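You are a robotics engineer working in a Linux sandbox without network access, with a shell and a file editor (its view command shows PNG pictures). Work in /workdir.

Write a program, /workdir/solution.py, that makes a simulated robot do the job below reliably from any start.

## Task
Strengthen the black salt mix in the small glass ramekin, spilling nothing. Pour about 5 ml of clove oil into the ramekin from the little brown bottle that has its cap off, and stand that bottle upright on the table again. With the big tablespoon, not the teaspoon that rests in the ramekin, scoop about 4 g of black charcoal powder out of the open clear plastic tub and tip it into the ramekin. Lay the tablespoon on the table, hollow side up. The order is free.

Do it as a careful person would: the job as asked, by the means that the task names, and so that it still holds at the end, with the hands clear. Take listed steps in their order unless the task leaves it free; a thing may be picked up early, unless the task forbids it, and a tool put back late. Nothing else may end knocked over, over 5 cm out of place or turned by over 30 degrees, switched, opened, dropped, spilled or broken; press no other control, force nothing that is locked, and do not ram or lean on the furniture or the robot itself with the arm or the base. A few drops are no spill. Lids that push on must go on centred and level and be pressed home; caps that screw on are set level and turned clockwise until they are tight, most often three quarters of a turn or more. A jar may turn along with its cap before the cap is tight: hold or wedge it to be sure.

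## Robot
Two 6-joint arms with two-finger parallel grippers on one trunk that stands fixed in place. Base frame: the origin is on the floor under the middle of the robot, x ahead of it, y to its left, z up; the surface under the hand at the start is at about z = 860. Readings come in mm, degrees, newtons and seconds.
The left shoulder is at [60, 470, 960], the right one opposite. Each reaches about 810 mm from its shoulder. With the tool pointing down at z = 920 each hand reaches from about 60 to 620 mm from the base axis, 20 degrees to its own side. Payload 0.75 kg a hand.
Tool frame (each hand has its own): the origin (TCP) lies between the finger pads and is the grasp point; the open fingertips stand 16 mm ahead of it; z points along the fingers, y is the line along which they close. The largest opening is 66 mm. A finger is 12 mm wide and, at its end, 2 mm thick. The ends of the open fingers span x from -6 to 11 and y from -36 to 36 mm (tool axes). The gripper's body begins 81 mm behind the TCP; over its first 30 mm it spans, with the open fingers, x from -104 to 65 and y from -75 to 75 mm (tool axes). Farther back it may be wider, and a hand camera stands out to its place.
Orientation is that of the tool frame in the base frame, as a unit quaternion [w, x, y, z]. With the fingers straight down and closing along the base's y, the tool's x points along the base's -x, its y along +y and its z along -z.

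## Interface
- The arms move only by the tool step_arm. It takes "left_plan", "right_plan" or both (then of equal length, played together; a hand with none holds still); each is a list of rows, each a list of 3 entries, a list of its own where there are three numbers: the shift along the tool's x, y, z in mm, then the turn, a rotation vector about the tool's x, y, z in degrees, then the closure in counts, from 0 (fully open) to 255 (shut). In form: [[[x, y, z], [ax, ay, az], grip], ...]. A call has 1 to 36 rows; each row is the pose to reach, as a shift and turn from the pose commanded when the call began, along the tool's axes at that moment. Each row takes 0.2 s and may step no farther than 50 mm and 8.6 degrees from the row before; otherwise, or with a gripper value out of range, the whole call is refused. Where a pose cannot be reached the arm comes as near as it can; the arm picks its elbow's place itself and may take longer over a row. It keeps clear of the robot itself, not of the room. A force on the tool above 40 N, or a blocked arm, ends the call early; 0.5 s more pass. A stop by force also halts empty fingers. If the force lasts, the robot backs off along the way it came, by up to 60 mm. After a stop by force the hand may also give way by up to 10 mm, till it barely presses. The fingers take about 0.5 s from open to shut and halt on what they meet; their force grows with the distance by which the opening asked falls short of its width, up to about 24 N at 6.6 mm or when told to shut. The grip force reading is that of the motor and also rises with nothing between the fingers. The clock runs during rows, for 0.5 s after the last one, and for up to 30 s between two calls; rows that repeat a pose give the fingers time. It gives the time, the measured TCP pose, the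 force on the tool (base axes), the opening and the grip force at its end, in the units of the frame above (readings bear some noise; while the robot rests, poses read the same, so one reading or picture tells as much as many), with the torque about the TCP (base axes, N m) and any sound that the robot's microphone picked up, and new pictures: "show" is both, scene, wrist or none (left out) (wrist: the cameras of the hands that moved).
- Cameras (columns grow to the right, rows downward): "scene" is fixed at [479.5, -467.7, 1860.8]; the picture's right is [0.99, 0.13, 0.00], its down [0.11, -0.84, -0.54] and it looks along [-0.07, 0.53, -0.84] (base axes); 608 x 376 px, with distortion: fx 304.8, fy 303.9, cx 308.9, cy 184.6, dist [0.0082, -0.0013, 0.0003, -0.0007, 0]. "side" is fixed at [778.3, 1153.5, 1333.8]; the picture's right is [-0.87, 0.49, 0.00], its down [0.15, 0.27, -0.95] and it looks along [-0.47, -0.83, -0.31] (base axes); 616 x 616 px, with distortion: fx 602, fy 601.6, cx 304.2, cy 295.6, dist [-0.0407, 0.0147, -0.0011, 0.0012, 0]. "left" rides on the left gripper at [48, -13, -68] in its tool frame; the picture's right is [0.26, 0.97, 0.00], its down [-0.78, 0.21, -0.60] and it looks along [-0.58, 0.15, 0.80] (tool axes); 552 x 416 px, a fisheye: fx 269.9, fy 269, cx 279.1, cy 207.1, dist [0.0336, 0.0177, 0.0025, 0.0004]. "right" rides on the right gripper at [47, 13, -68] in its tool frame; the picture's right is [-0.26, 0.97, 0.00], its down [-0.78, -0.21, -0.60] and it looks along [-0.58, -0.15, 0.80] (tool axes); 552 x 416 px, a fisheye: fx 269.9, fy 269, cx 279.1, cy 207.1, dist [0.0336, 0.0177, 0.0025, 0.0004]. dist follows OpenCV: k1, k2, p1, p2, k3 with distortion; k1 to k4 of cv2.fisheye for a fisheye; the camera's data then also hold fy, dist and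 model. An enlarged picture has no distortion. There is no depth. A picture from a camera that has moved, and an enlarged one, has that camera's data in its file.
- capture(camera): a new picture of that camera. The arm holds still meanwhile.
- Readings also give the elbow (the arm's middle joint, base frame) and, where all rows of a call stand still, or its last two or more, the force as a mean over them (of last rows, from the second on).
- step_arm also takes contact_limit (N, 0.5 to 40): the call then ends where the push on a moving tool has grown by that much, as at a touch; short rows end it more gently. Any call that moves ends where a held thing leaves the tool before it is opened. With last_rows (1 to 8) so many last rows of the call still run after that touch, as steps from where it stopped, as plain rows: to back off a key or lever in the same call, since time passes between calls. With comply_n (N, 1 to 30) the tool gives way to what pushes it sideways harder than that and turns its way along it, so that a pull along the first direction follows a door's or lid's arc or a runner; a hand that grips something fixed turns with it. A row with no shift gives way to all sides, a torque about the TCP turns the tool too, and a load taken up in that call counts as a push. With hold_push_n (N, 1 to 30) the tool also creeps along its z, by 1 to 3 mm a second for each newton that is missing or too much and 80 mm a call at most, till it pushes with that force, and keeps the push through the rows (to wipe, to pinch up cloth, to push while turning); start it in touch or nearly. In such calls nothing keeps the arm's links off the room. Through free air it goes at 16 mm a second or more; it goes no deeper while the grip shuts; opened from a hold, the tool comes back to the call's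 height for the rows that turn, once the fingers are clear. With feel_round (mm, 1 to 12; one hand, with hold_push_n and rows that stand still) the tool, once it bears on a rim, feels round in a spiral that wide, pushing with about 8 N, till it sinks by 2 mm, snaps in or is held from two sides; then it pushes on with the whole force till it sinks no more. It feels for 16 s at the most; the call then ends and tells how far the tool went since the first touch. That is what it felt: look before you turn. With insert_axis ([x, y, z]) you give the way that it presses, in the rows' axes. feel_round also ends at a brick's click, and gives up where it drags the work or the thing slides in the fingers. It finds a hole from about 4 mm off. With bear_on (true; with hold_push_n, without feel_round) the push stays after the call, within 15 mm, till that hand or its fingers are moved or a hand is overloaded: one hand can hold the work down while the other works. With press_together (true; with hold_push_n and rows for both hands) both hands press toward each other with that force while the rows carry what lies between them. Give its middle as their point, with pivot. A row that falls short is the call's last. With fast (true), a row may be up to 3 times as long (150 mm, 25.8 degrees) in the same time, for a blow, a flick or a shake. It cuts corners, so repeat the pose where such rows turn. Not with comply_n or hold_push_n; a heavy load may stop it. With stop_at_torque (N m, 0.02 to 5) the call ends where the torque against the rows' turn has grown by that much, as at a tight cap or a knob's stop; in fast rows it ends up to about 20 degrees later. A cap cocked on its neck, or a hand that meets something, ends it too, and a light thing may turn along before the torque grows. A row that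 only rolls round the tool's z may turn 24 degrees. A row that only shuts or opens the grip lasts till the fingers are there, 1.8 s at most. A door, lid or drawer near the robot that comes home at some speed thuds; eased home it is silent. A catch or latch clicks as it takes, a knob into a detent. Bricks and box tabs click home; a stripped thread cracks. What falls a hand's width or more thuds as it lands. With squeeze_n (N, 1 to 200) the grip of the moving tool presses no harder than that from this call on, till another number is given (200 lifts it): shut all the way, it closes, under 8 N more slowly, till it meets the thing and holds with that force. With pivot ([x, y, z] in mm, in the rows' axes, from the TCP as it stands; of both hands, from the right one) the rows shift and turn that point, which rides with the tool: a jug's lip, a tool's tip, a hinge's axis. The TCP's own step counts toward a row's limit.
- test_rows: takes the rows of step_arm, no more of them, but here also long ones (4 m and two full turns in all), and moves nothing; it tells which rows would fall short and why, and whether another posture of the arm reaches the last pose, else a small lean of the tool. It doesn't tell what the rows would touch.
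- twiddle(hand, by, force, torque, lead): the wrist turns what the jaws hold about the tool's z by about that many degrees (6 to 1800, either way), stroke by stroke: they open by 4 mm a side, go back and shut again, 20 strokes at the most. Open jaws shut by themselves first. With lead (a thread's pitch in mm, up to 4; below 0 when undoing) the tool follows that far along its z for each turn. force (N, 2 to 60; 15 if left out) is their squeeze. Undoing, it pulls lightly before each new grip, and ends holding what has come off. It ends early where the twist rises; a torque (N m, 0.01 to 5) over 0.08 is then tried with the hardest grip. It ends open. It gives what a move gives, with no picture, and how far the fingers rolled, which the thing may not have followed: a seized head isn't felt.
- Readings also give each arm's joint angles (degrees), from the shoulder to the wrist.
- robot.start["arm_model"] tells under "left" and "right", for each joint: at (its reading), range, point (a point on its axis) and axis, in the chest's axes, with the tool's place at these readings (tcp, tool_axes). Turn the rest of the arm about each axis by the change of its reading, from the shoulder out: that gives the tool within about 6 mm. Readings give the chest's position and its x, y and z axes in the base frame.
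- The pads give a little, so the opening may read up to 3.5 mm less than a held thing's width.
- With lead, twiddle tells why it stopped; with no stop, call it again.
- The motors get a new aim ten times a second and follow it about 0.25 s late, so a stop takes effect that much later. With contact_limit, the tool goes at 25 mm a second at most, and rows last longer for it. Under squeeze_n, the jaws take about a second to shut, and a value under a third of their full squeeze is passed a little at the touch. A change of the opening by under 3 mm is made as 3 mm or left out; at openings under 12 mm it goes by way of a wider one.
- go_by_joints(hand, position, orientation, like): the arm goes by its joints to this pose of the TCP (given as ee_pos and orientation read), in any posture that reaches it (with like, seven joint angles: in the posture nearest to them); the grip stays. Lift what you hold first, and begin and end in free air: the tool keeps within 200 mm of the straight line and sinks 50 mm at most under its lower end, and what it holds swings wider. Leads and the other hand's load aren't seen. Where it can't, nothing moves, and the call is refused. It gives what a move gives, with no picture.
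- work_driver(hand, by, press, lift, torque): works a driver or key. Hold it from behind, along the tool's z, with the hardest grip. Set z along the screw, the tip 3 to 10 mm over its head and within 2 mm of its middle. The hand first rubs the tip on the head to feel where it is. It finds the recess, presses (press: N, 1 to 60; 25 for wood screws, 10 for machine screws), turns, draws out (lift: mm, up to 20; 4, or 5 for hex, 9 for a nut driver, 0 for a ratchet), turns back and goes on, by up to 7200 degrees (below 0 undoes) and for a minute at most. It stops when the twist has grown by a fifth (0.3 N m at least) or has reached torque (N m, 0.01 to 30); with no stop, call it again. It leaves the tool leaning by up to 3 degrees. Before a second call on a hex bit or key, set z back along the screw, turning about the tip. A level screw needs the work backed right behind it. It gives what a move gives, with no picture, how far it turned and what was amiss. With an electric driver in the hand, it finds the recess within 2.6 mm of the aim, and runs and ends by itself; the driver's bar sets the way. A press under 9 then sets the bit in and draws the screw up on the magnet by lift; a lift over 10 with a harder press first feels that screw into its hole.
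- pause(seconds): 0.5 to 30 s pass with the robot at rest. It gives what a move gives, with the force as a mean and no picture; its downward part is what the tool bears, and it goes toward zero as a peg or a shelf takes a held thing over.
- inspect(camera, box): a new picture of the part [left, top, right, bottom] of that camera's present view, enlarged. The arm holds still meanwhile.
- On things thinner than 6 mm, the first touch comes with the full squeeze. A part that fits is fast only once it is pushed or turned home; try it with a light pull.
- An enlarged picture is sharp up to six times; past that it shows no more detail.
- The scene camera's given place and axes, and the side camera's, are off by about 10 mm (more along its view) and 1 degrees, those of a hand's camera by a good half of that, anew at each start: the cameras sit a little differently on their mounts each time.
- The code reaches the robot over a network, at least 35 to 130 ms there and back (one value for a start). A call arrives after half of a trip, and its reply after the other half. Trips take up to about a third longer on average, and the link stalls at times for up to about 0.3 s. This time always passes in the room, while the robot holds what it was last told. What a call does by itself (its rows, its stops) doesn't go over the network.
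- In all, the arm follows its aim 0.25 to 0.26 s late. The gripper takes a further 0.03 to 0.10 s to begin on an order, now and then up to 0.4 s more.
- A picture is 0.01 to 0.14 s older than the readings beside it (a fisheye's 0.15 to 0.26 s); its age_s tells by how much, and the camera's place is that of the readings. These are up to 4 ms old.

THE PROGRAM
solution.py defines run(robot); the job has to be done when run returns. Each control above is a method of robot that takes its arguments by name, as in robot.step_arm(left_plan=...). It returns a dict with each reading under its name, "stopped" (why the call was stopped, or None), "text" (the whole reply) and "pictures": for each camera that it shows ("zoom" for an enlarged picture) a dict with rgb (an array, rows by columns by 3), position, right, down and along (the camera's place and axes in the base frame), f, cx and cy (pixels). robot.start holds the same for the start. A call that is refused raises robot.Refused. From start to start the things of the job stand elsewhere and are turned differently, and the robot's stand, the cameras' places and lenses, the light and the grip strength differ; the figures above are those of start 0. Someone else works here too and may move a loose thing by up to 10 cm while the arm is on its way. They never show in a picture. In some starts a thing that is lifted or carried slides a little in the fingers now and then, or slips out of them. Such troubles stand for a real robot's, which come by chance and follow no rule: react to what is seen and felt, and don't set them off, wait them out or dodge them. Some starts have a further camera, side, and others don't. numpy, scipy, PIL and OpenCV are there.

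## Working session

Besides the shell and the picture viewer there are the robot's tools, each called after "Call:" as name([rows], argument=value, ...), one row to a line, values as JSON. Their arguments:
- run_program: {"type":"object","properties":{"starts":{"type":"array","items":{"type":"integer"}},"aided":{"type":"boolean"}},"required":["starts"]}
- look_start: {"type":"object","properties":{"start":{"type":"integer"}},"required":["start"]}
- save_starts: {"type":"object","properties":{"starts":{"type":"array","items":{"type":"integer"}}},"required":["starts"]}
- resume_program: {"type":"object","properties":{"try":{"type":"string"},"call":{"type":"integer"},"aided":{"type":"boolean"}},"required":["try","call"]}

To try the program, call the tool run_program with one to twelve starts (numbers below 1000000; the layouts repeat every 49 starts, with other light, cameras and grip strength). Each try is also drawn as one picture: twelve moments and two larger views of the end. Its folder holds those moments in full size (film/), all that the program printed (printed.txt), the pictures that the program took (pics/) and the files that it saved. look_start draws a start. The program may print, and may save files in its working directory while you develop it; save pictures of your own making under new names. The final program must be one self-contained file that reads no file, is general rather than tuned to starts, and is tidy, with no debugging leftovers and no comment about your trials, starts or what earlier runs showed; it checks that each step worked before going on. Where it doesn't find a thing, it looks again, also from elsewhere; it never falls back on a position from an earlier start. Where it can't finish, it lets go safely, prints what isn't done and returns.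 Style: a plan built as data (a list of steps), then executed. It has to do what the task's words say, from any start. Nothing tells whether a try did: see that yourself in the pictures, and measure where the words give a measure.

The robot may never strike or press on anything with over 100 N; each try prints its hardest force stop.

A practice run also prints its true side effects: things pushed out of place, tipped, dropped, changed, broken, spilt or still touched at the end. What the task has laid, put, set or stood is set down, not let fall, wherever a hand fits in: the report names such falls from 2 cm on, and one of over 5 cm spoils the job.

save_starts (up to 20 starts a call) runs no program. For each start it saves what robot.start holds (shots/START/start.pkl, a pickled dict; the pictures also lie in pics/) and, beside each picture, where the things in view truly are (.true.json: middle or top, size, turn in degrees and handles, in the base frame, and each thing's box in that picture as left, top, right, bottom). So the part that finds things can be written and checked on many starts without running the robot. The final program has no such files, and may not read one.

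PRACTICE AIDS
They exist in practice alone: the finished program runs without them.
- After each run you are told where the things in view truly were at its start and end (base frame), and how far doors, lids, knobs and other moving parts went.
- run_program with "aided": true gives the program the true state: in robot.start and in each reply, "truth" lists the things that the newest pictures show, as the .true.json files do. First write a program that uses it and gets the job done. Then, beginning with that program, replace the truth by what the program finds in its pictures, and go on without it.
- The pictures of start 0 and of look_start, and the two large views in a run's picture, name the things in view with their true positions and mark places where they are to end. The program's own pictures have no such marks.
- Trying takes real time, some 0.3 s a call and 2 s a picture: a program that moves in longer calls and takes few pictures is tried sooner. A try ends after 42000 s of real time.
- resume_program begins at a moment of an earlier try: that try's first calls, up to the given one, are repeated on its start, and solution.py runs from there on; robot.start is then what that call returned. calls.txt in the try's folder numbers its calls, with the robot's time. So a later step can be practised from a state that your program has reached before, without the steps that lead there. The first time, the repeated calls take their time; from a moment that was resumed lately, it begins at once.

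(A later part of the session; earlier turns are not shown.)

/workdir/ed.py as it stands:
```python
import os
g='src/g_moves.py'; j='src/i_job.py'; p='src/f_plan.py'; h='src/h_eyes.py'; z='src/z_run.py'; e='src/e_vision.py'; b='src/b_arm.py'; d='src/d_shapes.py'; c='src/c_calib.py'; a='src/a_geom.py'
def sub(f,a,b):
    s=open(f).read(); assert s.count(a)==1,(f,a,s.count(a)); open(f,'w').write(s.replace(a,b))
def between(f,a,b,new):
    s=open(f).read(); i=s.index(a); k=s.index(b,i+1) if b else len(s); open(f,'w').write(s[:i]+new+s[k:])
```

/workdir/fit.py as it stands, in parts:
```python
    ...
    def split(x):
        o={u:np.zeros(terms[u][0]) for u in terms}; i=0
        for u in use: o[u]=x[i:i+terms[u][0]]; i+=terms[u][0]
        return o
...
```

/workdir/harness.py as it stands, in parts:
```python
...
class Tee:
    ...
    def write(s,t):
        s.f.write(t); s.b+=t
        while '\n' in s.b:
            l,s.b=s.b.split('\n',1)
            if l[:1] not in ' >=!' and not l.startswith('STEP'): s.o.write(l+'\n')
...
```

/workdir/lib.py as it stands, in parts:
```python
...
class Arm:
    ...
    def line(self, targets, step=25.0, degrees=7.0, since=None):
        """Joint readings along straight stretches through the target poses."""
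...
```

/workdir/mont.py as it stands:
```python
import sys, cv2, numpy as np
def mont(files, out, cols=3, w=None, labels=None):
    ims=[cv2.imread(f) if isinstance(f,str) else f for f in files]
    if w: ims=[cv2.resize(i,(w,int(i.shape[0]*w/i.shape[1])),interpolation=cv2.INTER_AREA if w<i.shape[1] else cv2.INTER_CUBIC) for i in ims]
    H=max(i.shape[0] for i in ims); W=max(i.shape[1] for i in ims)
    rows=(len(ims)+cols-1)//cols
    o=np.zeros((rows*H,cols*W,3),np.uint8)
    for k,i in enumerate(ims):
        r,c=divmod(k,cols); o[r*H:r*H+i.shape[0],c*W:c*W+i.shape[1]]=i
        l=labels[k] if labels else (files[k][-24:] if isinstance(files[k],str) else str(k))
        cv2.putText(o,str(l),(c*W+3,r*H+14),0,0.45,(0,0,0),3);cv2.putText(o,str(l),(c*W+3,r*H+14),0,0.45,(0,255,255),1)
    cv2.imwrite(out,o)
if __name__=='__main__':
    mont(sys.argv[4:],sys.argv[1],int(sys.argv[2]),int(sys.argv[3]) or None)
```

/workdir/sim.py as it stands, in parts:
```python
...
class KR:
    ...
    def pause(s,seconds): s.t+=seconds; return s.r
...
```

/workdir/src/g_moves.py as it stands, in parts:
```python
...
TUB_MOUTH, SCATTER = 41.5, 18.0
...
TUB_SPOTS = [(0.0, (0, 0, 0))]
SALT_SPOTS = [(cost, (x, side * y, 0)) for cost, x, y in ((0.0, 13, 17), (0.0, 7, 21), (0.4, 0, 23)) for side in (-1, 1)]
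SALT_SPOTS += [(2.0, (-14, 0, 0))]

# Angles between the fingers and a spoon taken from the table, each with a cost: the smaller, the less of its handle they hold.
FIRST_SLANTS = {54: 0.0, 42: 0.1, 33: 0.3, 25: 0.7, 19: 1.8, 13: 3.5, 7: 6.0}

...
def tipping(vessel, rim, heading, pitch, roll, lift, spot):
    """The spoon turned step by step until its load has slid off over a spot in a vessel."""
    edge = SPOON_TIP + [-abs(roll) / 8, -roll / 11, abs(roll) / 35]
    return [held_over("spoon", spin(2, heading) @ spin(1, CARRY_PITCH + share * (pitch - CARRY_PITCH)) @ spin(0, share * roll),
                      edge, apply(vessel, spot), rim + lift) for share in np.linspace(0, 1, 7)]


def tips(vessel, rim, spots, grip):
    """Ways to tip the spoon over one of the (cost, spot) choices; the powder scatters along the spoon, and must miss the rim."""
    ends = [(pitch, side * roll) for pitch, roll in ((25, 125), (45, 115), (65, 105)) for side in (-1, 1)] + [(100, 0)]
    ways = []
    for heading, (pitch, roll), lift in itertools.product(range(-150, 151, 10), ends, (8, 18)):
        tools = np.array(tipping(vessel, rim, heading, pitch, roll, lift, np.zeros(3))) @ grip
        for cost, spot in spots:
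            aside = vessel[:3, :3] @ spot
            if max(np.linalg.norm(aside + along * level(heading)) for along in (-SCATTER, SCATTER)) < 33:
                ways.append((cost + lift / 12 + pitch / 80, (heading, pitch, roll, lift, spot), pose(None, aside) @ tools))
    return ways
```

View /workdir/v/a.jpg

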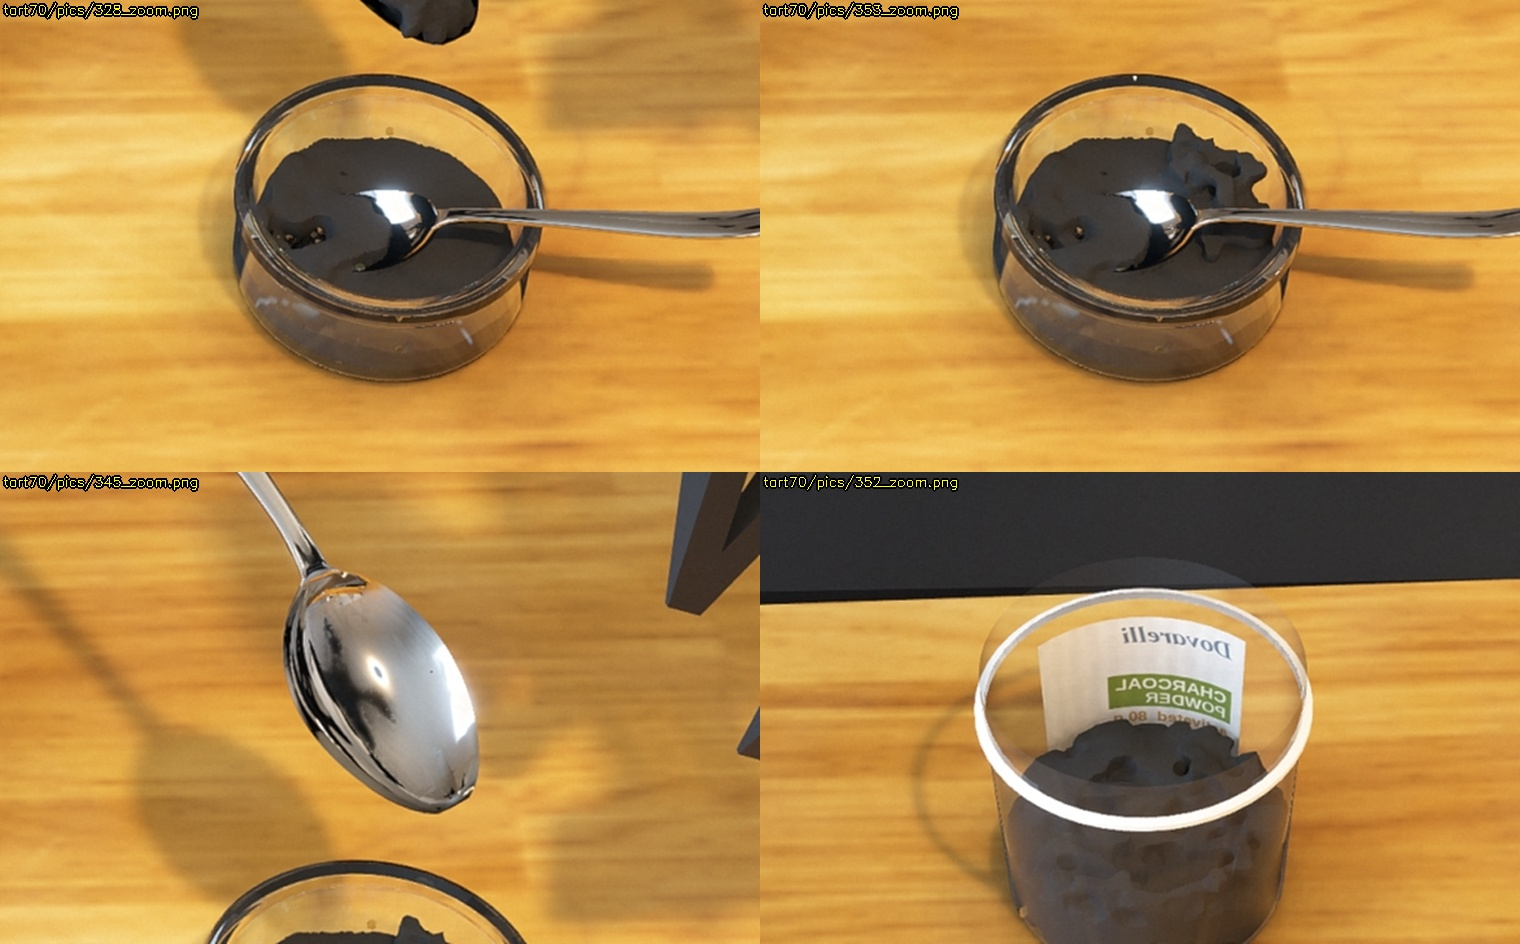

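```bash
cd /workdir; cat > solution.py <<'E'
import sys; sys.path.insert(0,'/workdir')
import lib
def run(robot):
    print(robot.start['text'][:200])
E
sed -n 185,196p runs/029_start70/calls.txt
```

```text
185 217.0 s capture
186 219.0 s step_arm
187 220.0 s step_arm
188 221.4 s step_arm
189 223.3 s step_arm
190 224.7 s step_arm
191 225.5 s step_arm
192 225.6 s inspect
193 225.7 s inspect
194 228.9 s step_arm
195 229.9 s step_arm
196 233.7 s step_arm
```

Call:
resume_program(try="029_start70", call=193)

```text
start 70: the program ran to its end; ended at 226 s after 0 calls; force stops 0; side effects: none; picture: runs/030_start70/film.png
truly, at the start (base frame, mm): clove oil bottle middle [596.0, 439.0, 890.0], turned 27.0 degrees; glass ramekin middle [450.0, 208.0, 879.0], turned -90.0 degrees; oak table top [662.0, -236.0, 860.0], turned -89.0 degrees; tablespoon middle [406.0, -83.0, 869.0], turned 20.0 degrees; charcoal tub middle [330.0, 55.0, 902.0], turned -90.0 degrees; teaspoon middle [462.0, 244.0, 897.0], turned -106.0 degrees
truly, at the end (base frame, mm): clove oil bottle middle [594.0, 441.0, 890.0], turned 24.0 degrees; glass ramekin middle [450.0, 208.0, 879.0], turned -90.0 degrees; oak table top [662.0, -236.0, 860.0], turned -89.0 degrees; tablespoon middle [406.0, -83.0, 869.0], turned 20.0 degrees; charcoal tub middle [330.0, 55.0, 902.0], turned -90.0 degrees; olive oil bottle middle [755.0, 584.0, 998.0], turned 30.0 degrees; olive oil cap middle [755.0, 584.0, 1129.0], turned 30.0 degrees; cedar oil cap middle [825.0, 568.0, 914.0], turned -40.0 degrees; teaspoon middle [462.0, 244.0, 897.0], turned -106.0 degrees; cedar oil bottle middle [825.0, 568.0, 890.0], turned -40.0 degrees; clove oil cap middle [850.0, 450.0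, 869.0], turned -90.0 degrees; sage oil cap middle [855.0, 558.0, 914.0], turned -80.0 degrees; sage oil bottle middle [855.0, 558.0, 890.0], turned -80.0 degrees; grinder head middle [915.0, 212.0, 976.0], turned to 0.0 degrees (shut 0.0, open 360.0); pepper grinder middle [915.0, 212.0, 910.0], turned -102.0 degrees
truly, parts that move: cauldron handle turns from 0 (shut) to 207 (open) degrees: -0 at the start, -0 to -0 on the way, -0 at the end; grinder head turns from 0 (shut) to 360 (open) degrees: 0 at the start, 0 to 0 on the way, 0 at the end
2.62 times; it has an f, cx and cy of its own
```

Call:
resume_program(try="029_start70", call=304)

```text
start 70: the program ran to its end; ended at 341 s after 0 calls; force stops 0; side effects: spilled 6 ml or g; tablespoon is still touched; something was spilt; picture: runs/031_start70/film.png
truly, at the start (base frame, mm): clove oil bottle middle [596.0, 439.0, 890.0], turned 27.0 degrees; glass ramekin middle [450.0, 208.0, 879.0], turned -90.0 degrees; oak table top [662.0, -236.0, 860.0], turned -89.0 degrees; tablespoon middle [406.0, -83.0, 869.0], turned 20.0 degrees; charcoal tub middle [330.0, 55.0, 902.0], turned -90.0 degrees; teaspoon middle [462.0, 244.0, 897.0], turned -106.0 degrees
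truly, at the end (base frame, mm): clove oil bottle middle [594.0, 441.0, 890.0], turned 24.0 degrees; glass ramekin middle [450.0, 208.0, 879.0], turned -90.0 degrees; oak table top [662.0, -236.0, 860.0], turned -89.0 degrees; tablespoon middle [375.0, 176.0, 952.0], turned 31.0 degrees; charcoal tub middle [327.0, 53.0, 902.0], turned -89.0 degrees; teaspoon middle [463.0, 244.0, 897.0], turned -106.0 degrees; olive oil bottle middle [755.0, 584.0, 998.0], turned 30.0 degrees; olive oil cap middle [755.0, 584.0, 1129.0], turned 30.0 degrees
truly, parts that move: grinder head turns from 0 (shut) to 360 (open) degrees: 0 at the start, 0 to 0 on the way, 0 at the end; cauldron handle turns from 0 (shut) to 207 (open) degrees: -0 at the start, -0 to -0 on the way, -0 at the end
2.79 times; it has an f, cx and cy of its own
```

```bash
cd /workdir; cat > solution.py <<'E'
import sys; sys.path.insert(0,'/workdir')
import lib, numpy as np, cv2
def run(robot):
    p=robot.capture(camera='scene')['pictures']['scene']
    def px(X):
        d=np.array(X)-p['position']; z=d@np.array(p['along']); return np.array([p['cx']+p['f']*(d@np.array(p['right']))/z,p['cy']+p['f']*(d@np.array(p['down']))/z])
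    P=np.array([px((x,y,860)) for x in (230,640) for y in (-60,500)]); a=P.min(0).astype(int); b=P.max(0).astype(int)
    H,W=p['rgb'].shape[:2]; w=W//5; h=H//5; rows=[]
    for t in range(a[1],b[1],h):
        rows.append(np.hstack([robot.inspect(camera='scene',box=[int(l),int(t),int(l+w),int(t+h)])['pictures']['zoom']['rgb'] for l in range(a[0],b[0],w)]))
    cv2.imwrite('scan.png',np.vstack(rows)[...,::-1])
E
```

```text
(no output)
```

Call:
resume_program(try="029_start70", call=304)

```text
start 70: the program crashed; ended at 341 s after 4 calls; force stops 0; side effects: spilled 6 ml or g; tablespoon is still touched; something was spilt; picture: runs/032_start70/film.png
truly, at the start (base frame, mm): clove oil bottle middle [596.0, 439.0, 890.0], turned 27.0 degrees; glass ramekin middle [450.0, 208.0, 879.0], turned -90.0 degrees; oak table top [662.0, -236.0, 860.0], turned -89.0 degrees; tablespoon middle [406.0, -83.0, 869.0], turned 20.0 degrees; charcoal tub middle [330.0, 55.0, 902.0], turned -90.0 degrees; teaspoon middle [462.0, 244.0, 897.0], turned -106.0 degrees
truly, at the end (base frame, mm): clove oil bottle middle [594.0, 441.0, 890.0], turned 24.0 degrees; glass ramekin middle [450.0, 208.0, 879.0], turned -90.0 degrees; oak table top [662.0, -236.0, 860.0], turned -89.0 degrees; tablespoon middle [375.0, 176.0, 952.0], turned 31.0 degrees; charcoal tub middle [327.0, 53.0, 902.0], turned -89.0 degrees; teaspoon middle [463.0, 244.0, 897.0], turned -106.0 degrees; olive oil bottle middle [755.0, 584.0, 998.0], turned 30.0 degrees; olive oil cap middle [755.0, 584.0, 1129.0], turned 30.0 degrees
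Traceback (most recent call last):
  File "solution.py", line 10, in run
    rows.append(np.hstack([robot.inspect(camera='scene',box=[int(l),int(t),int(l+w),int(t+h)])['pictures']['zoom']['rgb'] for l in range(a[0],b[0],w)]))
                           ~~~~~~~~~~~~~^^^^^^^^^^^^^^^^^^^^^^^^^^^^^^^^^^^^^^^^^^^^^^^^^^^^^^
Refused: 617 is not a number from 0 to 608
```

```bash
cd /workdir; sed -i 's/for l in range(a\[0\],b\[0\],w)/for l in range(a[0]-20,min(b[0],W-w),w)/' solution.py
```

```text
(no output)
```

Call:
resume_program(try="029_start70", call=304)

```text
start 70: the program ran to its end; ended at 342 s after 7 calls; force stops 0; side effects: spilled 6 ml or g; tablespoon is still touched; something was spilt; picture: runs/033_start70/film.png
truly, at the start (base frame, mm): clove oil bottle middle [596.0, 439.0, 890.0], turned 27.0 degrees; glass ramekin middle [450.0, 208.0, 879.0], turned -90.0 degrees; oak table top [662.0, -236.0, 860.0], turned -89.0 degrees; tablespoon middle [406.0, -83.0, 869.0], turned 20.0 degrees; charcoal tub middle [330.0, 55.0, 902.0], turned -90.0 degrees; teaspoon middle [462.0, 244.0, 897.0], turned -106.0 degrees
truly, at the end (base frame, mm): clove oil bottle middle [594.0, 441.0, 890.0], turned 24.0 degrees; glass ramekin middle [450.0, 208.0, 879.0], turned -90.0 degrees; oak table top [662.0, -236.0, 860.0], turned -89.0 degrees; tablespoon middle [375.0, 176.0, 952.0], turned 31.0 degrees; charcoal tub middle [327.0, 53.0, 902.0], turned -89.0 degrees; teaspoon middle [463.0, 244.0, 897.0], turned -106.0 degrees; olive oil bottle middle [755.0, 584.0, 998.0], turned 30.0 degrees; olive oil cap middle [755.0, 584.0, 1129.0], turned 30.0 degrees
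```

View /workdir/runs/033_start70/scan.png

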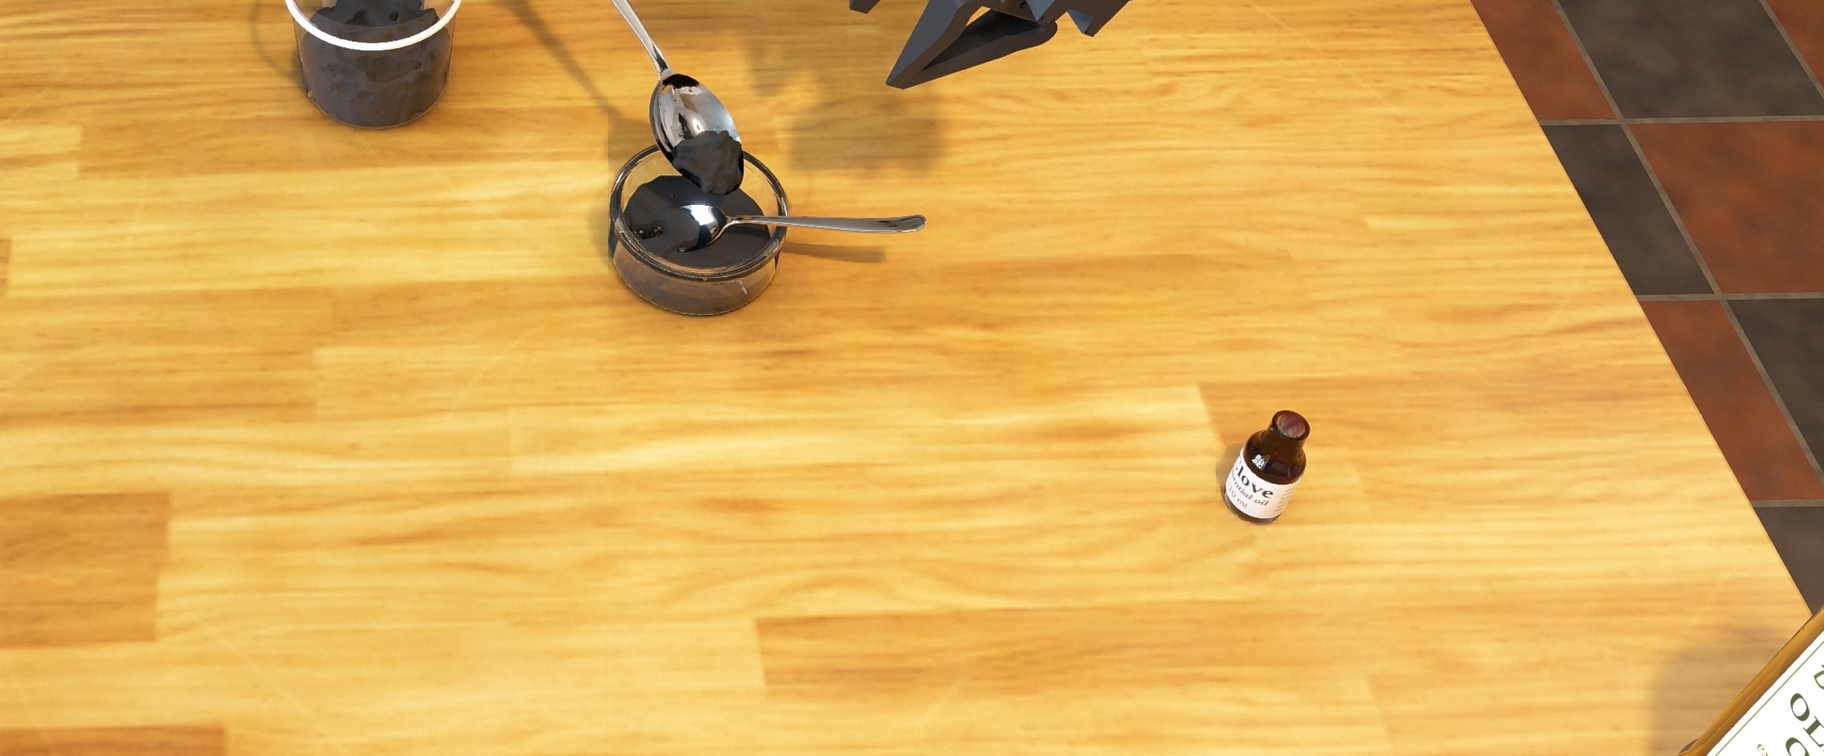

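```bash
cd /workdir; sed -n 1,200p harness.py | grep -n "log" | head; python3 - <<'E'
import pickle,numpy as np
L=[]
f=open('runs/029_start70/log.pkl','rb')
try:
    while True: L.append(pickle.load(f))
except EOFError: pass
if len(L)==1: L=L[0]
print(len(L),type(L[0]))
for i in range(298,313):
    c=L[i]; print(i, [ (str(x)[:70]) for x in c][:2])
E
sed -n 299,313p runs/029_start70/calls.txt; cat src/d_shapes.py
```

```text
1:"""runs lib.run with logging; overlays of every fit go to f###_name.jpg"""
69:    def __init__(s,d): s.log=load_log(d); s.start=s.log[0][2]; s.n=0; ROB[0]=s
73:            if s.n>=len(s.log) or s.log[s.n][0]!=name: raise End(s.n)
74:            return s.log[s.n][2]
338 <class 'tuple'>
298 ['inspect', "{'camera': 'scene', 'box': [311, 124, 412, 225]}"]
299 ['capture', "{'camera': 'right'}"]
300 ['step_arm', "{'right_plan': [[[27.83748152196449, -0.2655574872800397, 8.1310647212"]
301 ['step_arm', "{'right_plan': [[[-15.933442118068115, 0.9367981747156442, -5.49452422"]
302 ['inspect', "{'camera': 'scene', 'box': [345, 204, 399, 258]}"]
303 ['inspect', "{'camera': 'right', 'box': [157, 0, 321, 114]}"]
304 ['inspect', "{'camera': 'left', 'box': [189, 8, 341, 158]}"]
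305 ['step_arm', "{'right_plan': [[[-21.47935658850679, 0.10472531030178289, -3.10952365"]
306 ['step_arm', "{'right_plan': [[[-0.7930363949371895, -0.321667723531732, 0.224247606"]
307 ['step_arm', "{'right_plan': [[[7.568586843098387, -9.121712743205762, -6.6510470863"]
308 ['step_arm', "{'right_plan': [[[9.477975030786865, -7.221325142757223, -6.4764982792"]
309 ['step_arm', "{'right_plan': [[[-41.00583042025073, -1.407346008408911, -12.29561444"]
310 ['step_arm', "{'right_plan': [[[17.831701279654453, -1.1093496391320201, 5.696365386"]
311 ['inspect', "{'camera': 'scene', 'box': [350, 173, 398, 221]}"]
312 ['inspect', "{'camera': 'scene', 'box': [310, 123, 412, 225]}"]
299 337.5 s capture
300 339.8 s step_arm
301 340.8 s step_arm
302 340.9 s inspect
303 340.9 s inspect
304 341.1 s inspect
305 349.1 s step_arm
306 349.8 s step_arm
307 350.8 s step_arm
308 355.1 s step_arm
309 356.5 s step_arm
310 357.3 s step_arm
311 357.4 s inspect
312 357.4 s inspect
313 357.6 s capture


# ---------------------------------------------------------------- shapes, each a list of convex pieces

def circle(radius, z, count=32):
    a = np.linspace(0, 2 * np.pi, count, endpoint=False)
    return np.column_stack([radius * np.cos(a), radius * np.sin(a), np.full(count, float(z))])


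def lofted(sections):
    return [np.vstack(pair) for pair in zip(sections, sections[1:])]


def spoon_section(along, half_width, top, depth):
    a = np.linspace(0, np.pi, 9)
    return np.column_stack([np.full(9, along), half_width * np.cos(a), top - depth * np.sin(a)])


# The tablespoon as it lies on the table, x towards its tip: place, half width, height of the top, depth.
SPOON_PROFILE = np.array([
    (-99.5, 4.8, 2.4, 2), (-96, 6.1, 2.2, 2), (-84, 6.1, 2.0, 2), (-70, 5.9, 2.9, 2), (-55, 5.5, 5.0, 2.2),
    (-35, 4.7, 8.5, 2.3), (-15, 3.8, 12.0, 2.4), (5, 3.0, 15.6, 2.5), (17, 2.6, 17.5, 2.5), (25, 2.7, 18.1, 2.5),
    (31, 3.1, 17.5, 2.5), (36, 4.0, 15.6, 2.5), (38, 7.8, 14.8, 4.5), (42, 13.2, 14.2, 8), (48, 17.8, 13.7, 10.8),
    (56, 20.6, 13.4, 12.7), (65, 21.2, 13.3, 13.3), (75, 19.7, 13.5, 12.6), (85, 16.0, 13.9, 10.3),
    (93, 11.3, 14.4, 7.2), (97, 7.8, 14.7, 4.8), (99.5, 4.5, 15.0, 2)])
SPOON = lofted([spoon_section(*row) for row in SPOON_PROFILE])
SPOON_TIP = np.array([99.5, 0.0, 15.0])
SPOON_BOWL = np.array([67.0, 0.0, 13.5])
SPOON_LIES = [np.eye(4)] + [pose(spin(0, side * 15), [0, side * 2.6, 1]) for side in (-1, 1)]

BOTTLE_RADIUS, BOTTLE_HEIGHT = 13.0, 60.0
BOTTLE = [np.vstack([circle(11.5, 0), circle(13, 2), circle(13, 37), circle(7.7, 43.5)]),
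          np.vstack([circle(7.7, 43), circle(7.7, 59.7)])]

RAMEKIN_RADIUS, RAMEKIN_HEIGHT = 43.0, 38.0
RAMEKIN = [np.vstack([circle(37, 0, 48), circle(40.5, 4, 48), circle(43, 33, 48), circle(42.7, 37.5, 48)])]

# The teaspoon's handle, x outwards from the ramekin's middle, in the same terms as the tablespoon.
TEASPOON_PROFILE = np.array([(14, 2.2, 34, 2), (29, 2.4, 39, 2), (44, 3.0, 43, 2), (58, 3.6, 46.5, 2), (72, 4.2, 50.5, 2),
                             (87, 4.7, 56, 2), (102, 4.6, 63, 2)])
TEASPOON = lofted([spoon_section(*row) for row in TEASPOON_PROFILE[2:]])

TUB_RADIUS, TUB_HEIGHT, TUB_RING_HEIGHT = 46.3, 84.0, 70.0
TUB_RING = lofted([np.array([(43.6, 0, 68.6), (46.3, 0, 68.6), (46.3, 0, 71.4), (43.6, 0, 71.4)]) @ turn([0, 0, a]).T
                   for a in range(0, 361, 10)])


def placed(x, y, heading=0.0):
    return pose(turn([0, 0, heading]), [x, y, TABLE])
```

```bash
cd /workdir
cat > retip.py <<'E'
import sys; sys.path.insert(0,'/workdir')
import lib, pickle, numpy as np, cv2
from scipy.spatial.transform import Rotation as Ro
SHIFT=[4.4,-6,0]
def run(robot):
    f=open('/workdir/runs/029_start70/log.pkl','rb'); L=[]
    try:
        while True: L.append(pickle.load(f))
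    except EOFError: pass
    if len(L)==1: L=L[0]
    r=robot.pause(seconds=0.5); q=r['right_orientation']; R=Ro.from_quat(q[1:]+q[:1]).as_matrix()
    d=R.T@np.array(SHIFT,float)
    robot.step_arm(right_plan=[[list(d*k/3),[0,0,0],255] for k in (1,2,3)])
    for i in range(305,311): robot.step_arm(**L[i][1])
    cv2.imwrite('a.png',robot.inspect(**L[302][1])['pictures']['zoom']['rgb'][...,::-1])
    cv2.imwrite('b.png',robot.inspect(**L[304][1])['pictures']['zoom']['rgb'][...,::-1])
E
cp retip.py solution.py
```

```text
(no output)
```

Call:
resume_program(try="029_start70", call=304)

```text
start 70: the program ran to its end; ended at 360 s after 10 calls; force stops 0; side effects: tablespoon is still touched; picture: runs/034_start70/film.png
truly, at the start (base frame, mm): clove oil bottle middle [596.0, 439.0, 890.0], turned 27.0 degrees; glass ramekin middle [450.0, 208.0, 879.0], turned -90.0 degrees; oak table top [662.0, -236.0, 860.0], turned -89.0 degrees; tablespoon middle [406.0, -83.0, 869.0], turned 20.0 degrees; charcoal tub middle [330.0, 55.0, 902.0], turned -90.0 degrees; teaspoon middle [462.0, 244.0, 897.0], turned -106.0 degrees
truly, at the end (base frame, mm): clove oil bottle middle [594.0, 441.0, 890.0], turned 24.0 degrees; glass ramekin middle [450.0, 208.0, 879.0], turned -90.0 degrees; oak table top [662.0, -236.0, 860.0], turned -89.0 degrees; tablespoon middle [379.0, 168.0, 1004.0], turned 31.0 degrees; charcoal tub middle [327.0, 53.0, 902.0], turned -89.0 degrees; teaspoon middle [463.0, 244.0, 897.0], turned -106.0 degrees; olive oil bottle middle [755.0, 584.0, 998.0], turned 30.0 degrees; olive oil cap middle [755.0, 584.0, 1129.0], turned 30.0 degrees
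```

```bash
cd /workdir; P=runs/034_start70; python3 mont.py v/a.jpg 2 600 $P/a.png $P/b.png
```

```text
(no output)
```

View /workdir/v/a.jpg

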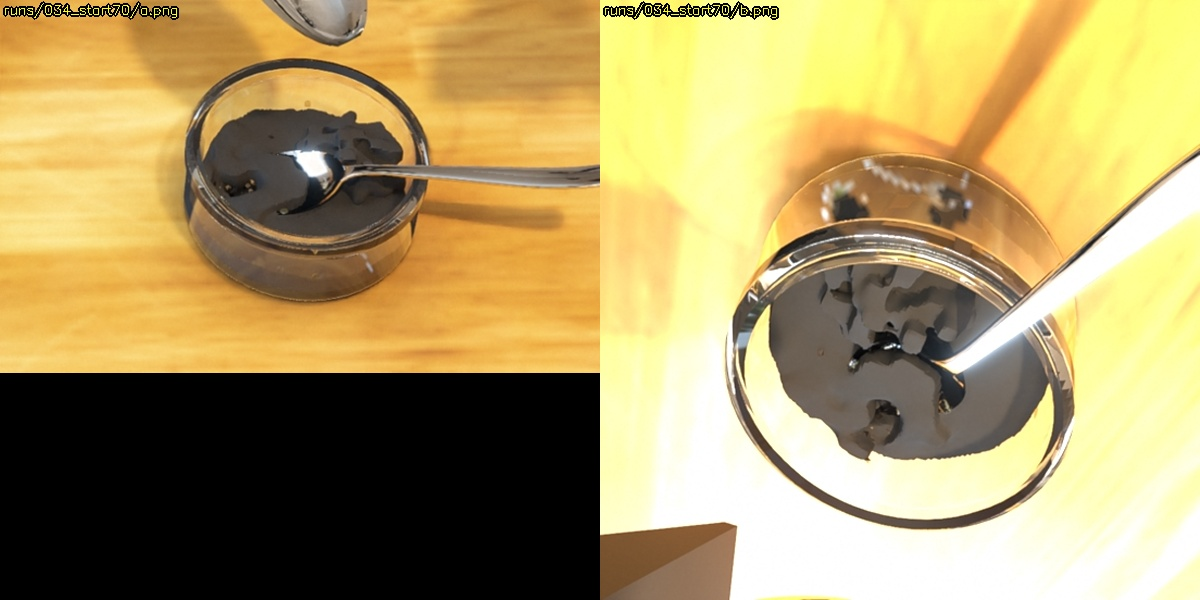

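```bash
cd /workdir; ls shots | tr '\n' ' '; cat > t4.py <<'E'
import sys,re,json,glob,cv2,numpy as np
from mont import mont
ims=[];lab=[]
for d in sys.argv[1:]:
    n=int(d.split('start')[1])%49
    try: T=json.load(open(glob.glob(f'shots/{n}/**/*scene.true.json',recursive=True)[0]))
    except Exception as e: print(d,e); continue
    T=T if isinstance(T,list) else T.get('things',T)
    t=[x for x in T if x['name']=='teaspoon'][0]; h=[v for k,v in t.items() if 'turn' in k][0]+180
    m=re.findall(r'= manoeuvre \((-?\d+), (\d+), (-?\d+), (\d+), \((-?\d+), (-?\d+), 0\)',open(d+'/out.txt').read())
    m=[tuple(map(int,x)) for x in m if x[4:]!=('0','0')]
    im=cv2.imread(d+'/end.jpg')
    if im is None or not m: continue
    im=cv2.resize(np.clip(im.astype('f4')*1.5-50,0,255).astype('u1'),(400,400)); s=400/120
    for H,P,R,Lf,x,y in m[-1:]:
        a=np.radians(H-h); c=np.array([200+x*s,200-y*s]); f=np.array([np.cos(a),-np.sin(a)]); l=np.array([-np.sin(a),-np.cos(a)])*-np.sign(R)
        cv2.arrowedLine(im,tuple(c.astype(int)),tuple((c+f*10*s).astype(int)),(0,255,0),1); cv2.line(im,tuple(c.astype(int)),tuple((c+l*10*s).astype(int)),(0,0,255),1)
    ims.append(im); lab.append(d[-7:]+str(m[-1][:4])+f' x{len(m)}')
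mont(ims,'v/a.jpg',4,None,lab)
E
python3 t4.py runs/029_start*
```

```text
0 1 10 11 12 13 14 15 16 17 18 19 2 20 21 22 23 24 25 26 27 28 29 3 30 31 32 33 34 35 4 5 6 7 8 9 Traceback (most recent call last):
  File "/workdir/t4.py", line 9, in <module>
    t=[x for x in T if x['name']=='teaspoon'][0]; h=[v for k,v in t.items() if 'turn' in k][0]+180
                                                    ~~~~~~~~~~~~~~~~~~~~~~~~~~~~~~~~~~~~~~~^^^
IndexError: list index out of range
```

View /workdir/v/a.jpg

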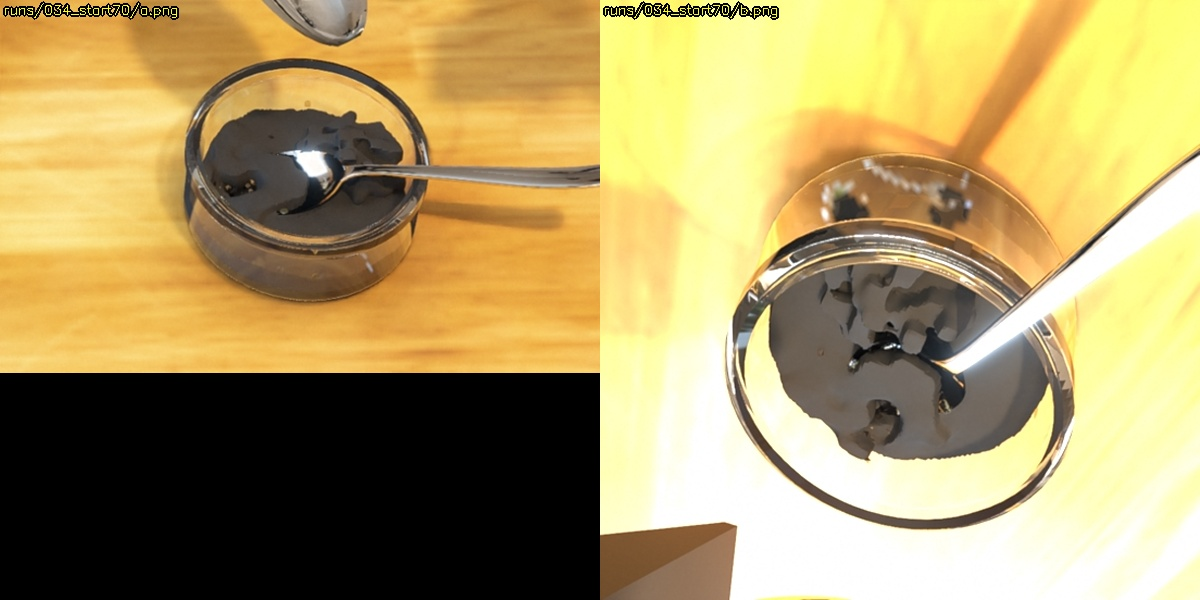

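```bash
cd /workdir; python3 - <<'E'
import json,glob
T=json.load(open(glob.glob('shots/21/**/*scene.true.json',recursive=True)[0])); T=T if isinstance(T,list) else T.get('things',T)
print([x for x in T if x['name']=='teaspoon'])
E
sed -i "s/if 'turn' in k/if 'yaw' in k or 'turn' in k or 'deg' in k/" t4.py; python3 t4.py runs/029_start*
```

```text
[{'name': 'teaspoon', 'centre': [462.0, 244.0, 897.0], 'size': [140.0, 29.0, 14.0], 'yaw': -106.0, 'tilt': 25, 'foot_top_z': [861.0, 933.0], 'handles': [[467.0, 261.0, 905.0]], 'box': [360, 167, 377, 210]}]Traceback (most recent call last):
  File "/workdir/t4.py", line 9, in <module>
    t=[x for x in T if x['name']=='teaspoon'][0]; h=[v for k,v in t.items() if 'yaw' in k or 'turn' in k or 'deg' in k][0]+180
      ~~~~~~~~~~~~~~~~~~~~~~~~~~~~~~~~~~~~~~~^^^
IndexError: list index out of range
```

View /workdir/v/a.jpg

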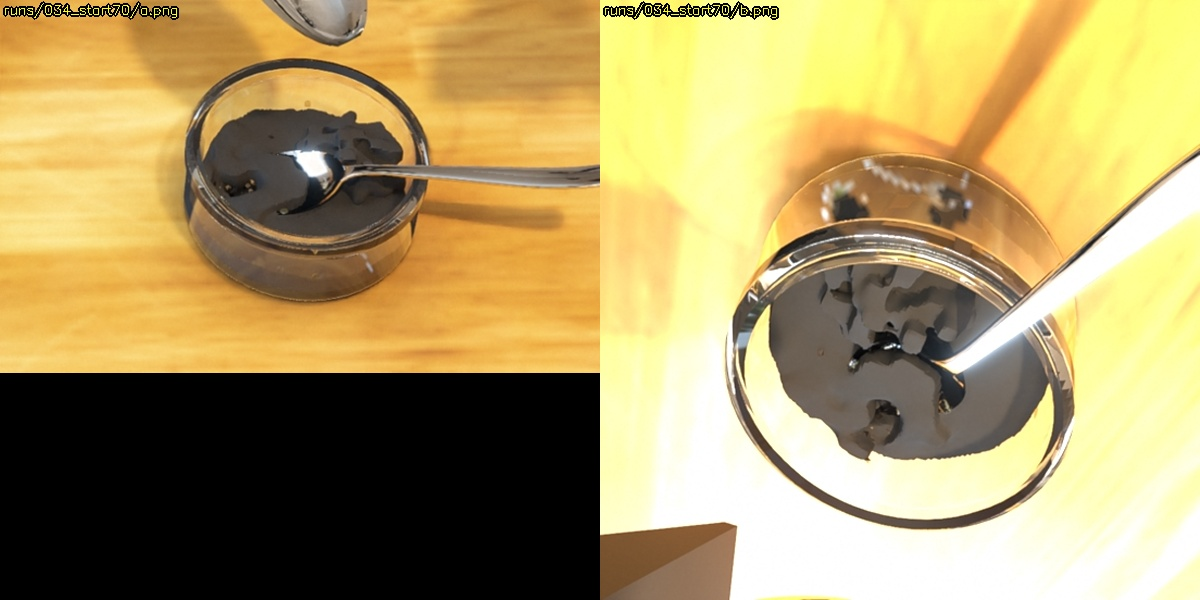

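```bash
cd /workdir; python3 - <<'E'
s=open('t4.py').read()
a=s.index("    try: T=");b=s.index("    m=re.findall")
s=s[:a]+"""    T=[x for f in glob.glob(f'shots/{n}/**/*.true.json',recursive=True) for J in [json.load(open(f))] for x in (J if isinstance(J,list) else J.get('things',J)) if x['name']=='teaspoon']
    if not T: print(d,'none'); continue
    h=T[0]['yaw']+180
"""+s[b:]
open('t4.py','w').write(s)
E
python3 t4.py runs/029_start* && echo ok
```

```text
runs/029_start60 none
ok
```

View /workdir/v/a.jpg

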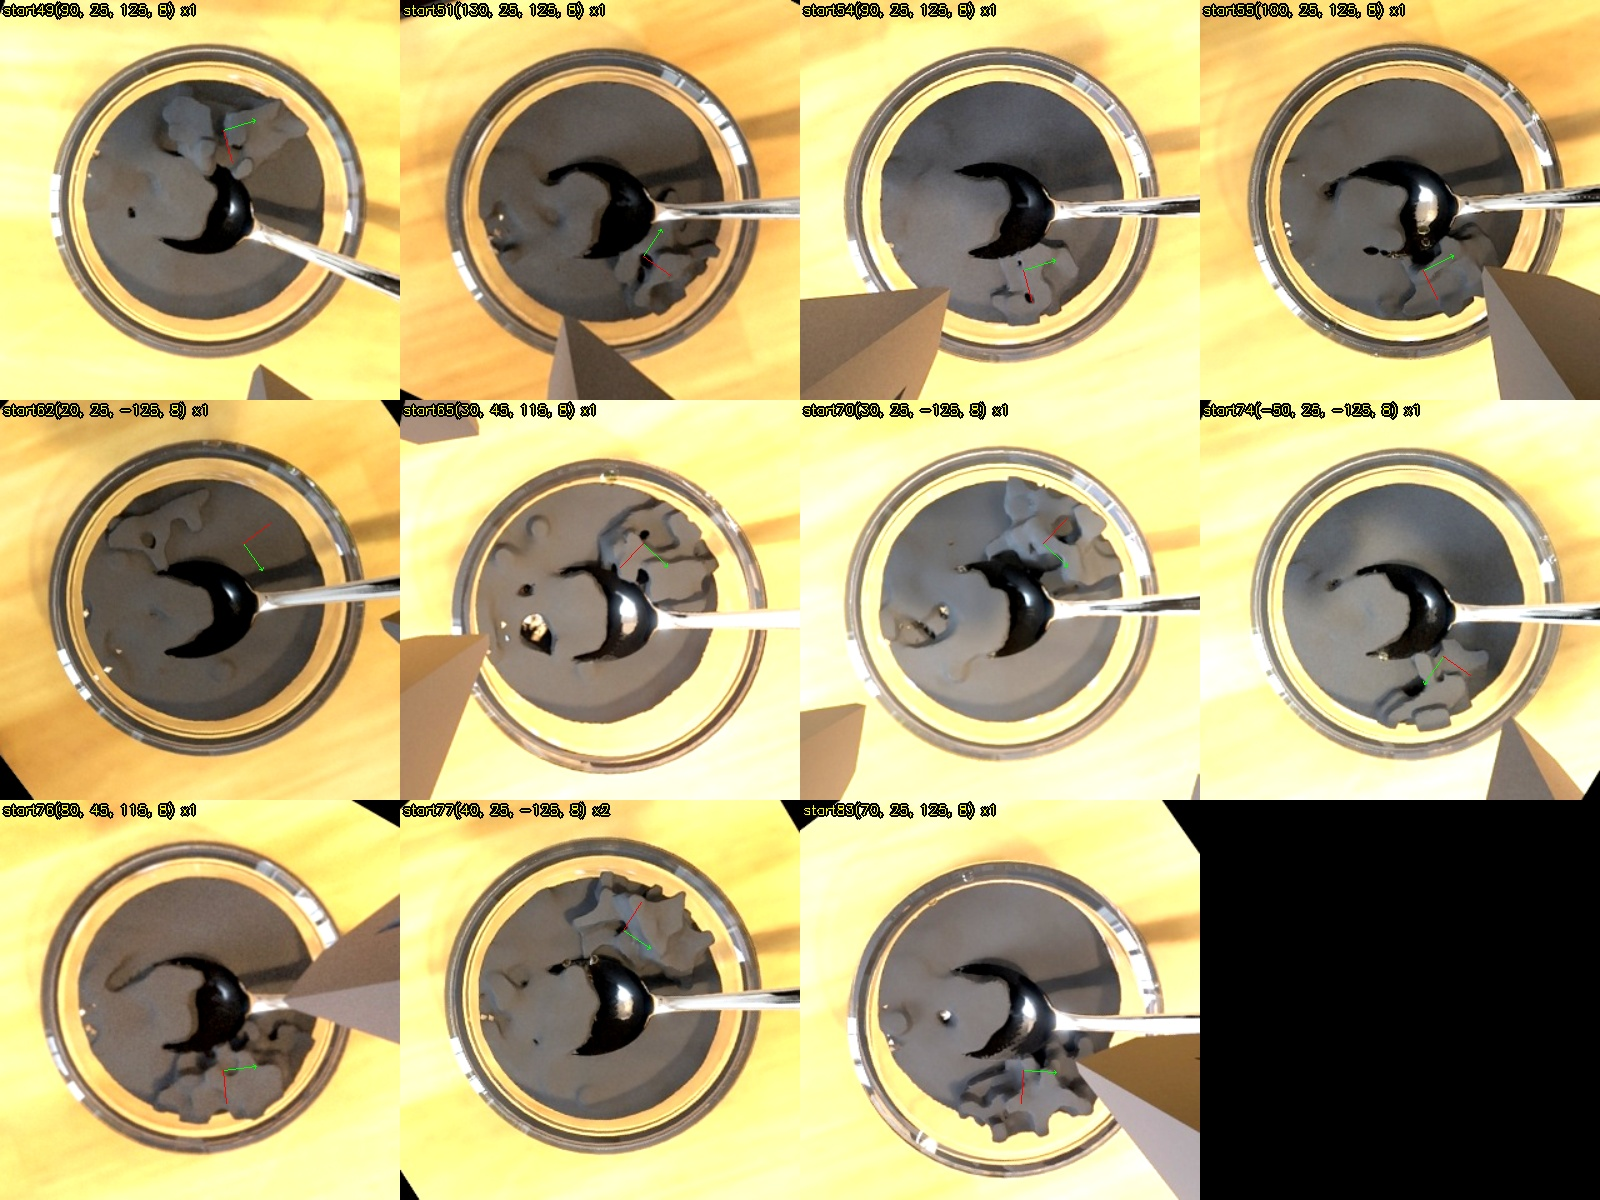

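```bash
cd /workdir; cp -r src src_029; python3 - <<'E'
from ed import *
between(g,"SALT_SPOTS = [(cost","\n# Angles between","""SALT_SPOTS = [(cost, (x, side * y, 0)) for cost, x, y in ((0.0, 10, 13), (0.2, 4, 16), (0.7, -8, 13)) for side in (-1, 1)]
SALT_SPOTS += [(1.5, (-10, 0, 0))]
""")
sub(g,"-roll / 11, abs(roll) / 35]","-roll / 10, abs(roll) / 15]")
sub(g,"(-SCATTER, SCATTER)) < 33","(-SCATTER, SCATTER)) < 30")
E
grep -n "SALT_SPOTS" -A3 src/g_moves.py | head
for d in runs/029_start*; do echo $d $(grep -B8 "weigh" $d/out.txt | grep -E "weigh|ramekin" | awk '{if($1=="weigh")printf "w=%s(%s) ",$3,$4; else if($1=="fit") printf "c%s ",$4}'); done; grep -n "def grams_on" -B8 -A28 src/*.py | cut -d- -f3-
```

```text
18:SALT_SPOTS = [(cost, (x, side * y, 0)) for cost, x, y in ((0.0, 10, 13), (0.2, 4, 16), (0.7, -8, 13)) for side in (-1, 1)]
19:SALT_SPOTS += [(1.5, (-10, 0, 0))]
20-
21-# Angles between the fingers and a spoon taken from the table, each with a cost: the smaller, the less of its handle they hold.
22-FIRST_SLANTS = {54: 0.0, 42: 0.1, 33: 0.3, 25: 0.7, 19: 1.8, 13: 3.5, 7: 6.0}
runs/029_start49 w=3.51(sl) c266 c275 w=0.0(sl)
runs/029_start51 c291 w=3.64(sl) c310 c317 w=0.02(l)
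runs/029_start54 w=5.66(sl) c223 w=0.0(sl) w=3.32(sl) w=3.55(sl) c282 c290 w=0.0(s)
runs/029_start55 w=5.67(sl) w=0.0(sl) w=2.58(sl) w=1.94(sl) w=4.41(sl) c302 c310 w=0.0(s)
runs/029_start60 w=1.9(sr) w=3.69(sr) c287 c296 w=0.0(sr)
runs/029_start62 w=4.34(sl)
runs/029_start65 w=3.33(sl) w=5.45(sl) c325 w=0.0(sl) w=2.42(sl) w=3.29(sl) w=4.07(sl) c403 c411 w=0.0(sl)
runs/029_start70 w=2.25(sl) w=4.48(sl) c296 c304 w=0.05(s)
runs/029_start74 w=2.45(r) w=4.65(r) w=0.0(r) w=6.0(r) w=0.01(sr) w=5.27(r) w=0.01(r) w=5.43(r) w=0.01(r) w=2.71(r) w=3.2(r) w=6.46(r) w=0.0(r) w=3.64(r) c473 c480 w=0.0(r)
runs/029_start76 w=1.83(sl) w=4.35(sl) c248 c256 w=0.0(sl)
runs/029_start77 w=4.01(sl) c319 c326 w=0.05(s)
runs/029_start83 w=2.25(sl) w=3.52(sl) c249 c257 w=0.0(sl)
        place, support = fit_near(views, name, guess, [6, 3, 3, 4, 3, 3])
        return place, support / 0.75
    flat, spread = placed(*apply(guess, 10 * UP)[:2], heading_of(guess[:3, 0])), [0, 0, 2.4, 4, 4, 0]
    place, support = fit_near(views, name, guess, spread, flat)
    others = [fit_near(views, name, flat @ lie, spread, flat) for lie in SPOON_LIES if support < 0.52 and gap(flat @ lie, guess)[1] > 5]
    return max([fit for fit in others if fit[1] > support + 0.05], key=lambda fit: fit[1], default=(place, support))


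src/e_vision.py:252:def grams_on(spoon, views):
    """The weight of the powder in a spoon, from how much of its bowl is dark in all views; None if they cannot tell."""
    grid = np.dstack(np.meshgrid(np.arange(98.5, 45, -1), np.arange(-20, 21), SPOON_BOWL[2]))
    dark = np.abs(grid[..., 1]) < np.interp(grid[..., 0], *SPOON_PROFILE[:, :2].T) - 2
    widths, shown = dark.sum(0), np.zeros_like(dark)
    for view in views:
        ahead, _, above = unit(apply(inverse(spoon), view.pose[:3, 3]) - SPOON_BOWL)
        pixels, seen = view.sees(apply(spoon, grid))
        grey = view.rgb.max(-1).astype(np.float32)
        shades = sample(grey, pixels)
        # Before a dark background the camera brightens the powder too; the bare steel behind it then sets the limit.
        limit = max(0.46 * np.percentile(grey, 90), np.median(shades[12:29, -10:]) - 80)
        if limit > 80 and above > 0.25:
            dark &= (shades < limit) | ~seen
            # From the handle's side the heap's mirror image makes it look larger.
            shown |= seen & (ahead > -0.3)
    heap = np.cumprod((dark.sum(0) > 0.2 * widths) | (grid[0, :, 0] > 91))
    grams = 4.0 * (dark.sum(0) @ heap / AREA_OF_4_GRAMS) ** 1.5
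    return grams if grams < TRACE or shown[:, :35].mean() > 0.85 else None
```

```bash
cd /workdir; cat > empty.py <<'E'
import sys; sys.path.insert(0,'/workdir')
import lib
def run(robot):
    pass
E
cp empty.py solution.py
```

```text
(no output)
```

Call:
resume_program(try="029_start77", call=326)

```text
start 77: the program ran to its end; ended at 383 s after 0 calls; force stops 0; side effects: spilled 5 ml or g; tablespoon is still touched; something was spilt; picture: runs/035_start77/film.png
truly, at the start (base frame, mm): clove oil bottle middle [589.0, 349.0, 890.0], turned 106.0 degrees; glass ramekin middle [550.0, 217.0, 879.0], turned -90.0 degrees; oak table top [762.0, -186.0, 860.0], turned -89.0 degrees; tablespoon middle [465.0, -198.0, 869.0], turned 175.0 degrees; charcoal tub middle [496.0, 13.0, 902.0], turned 164.0 degrees
truly, at the end (base frame, mm): clove oil bottle middle [593.0, 349.0, 890.0], turned 77.0 degrees; glass ramekin middle [550.0, 217.0, 879.0], turned -90.0 degrees; oak table top [762.0, -186.0, 860.0], turned -89.0 degrees; tablespoon middle [482.0, 169.0, 954.0], turned 40.0 degrees; charcoal tub middle [494.0, 9.0, 902.0], turned 165.0 degrees; teaspoon middle [563.0, 253.0, 897.0], turned -105.0 degrees
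truly, parts that move: cauldron handle turns from 0 (shut) to 207 (open) degrees: -0 at the start, -0 to -0 on the way, -0 at the end; grinder head turns from 0 (shut) to 360 (open) degrees: 0 at the start, 0 to 0 on the way, 0 at the end
```

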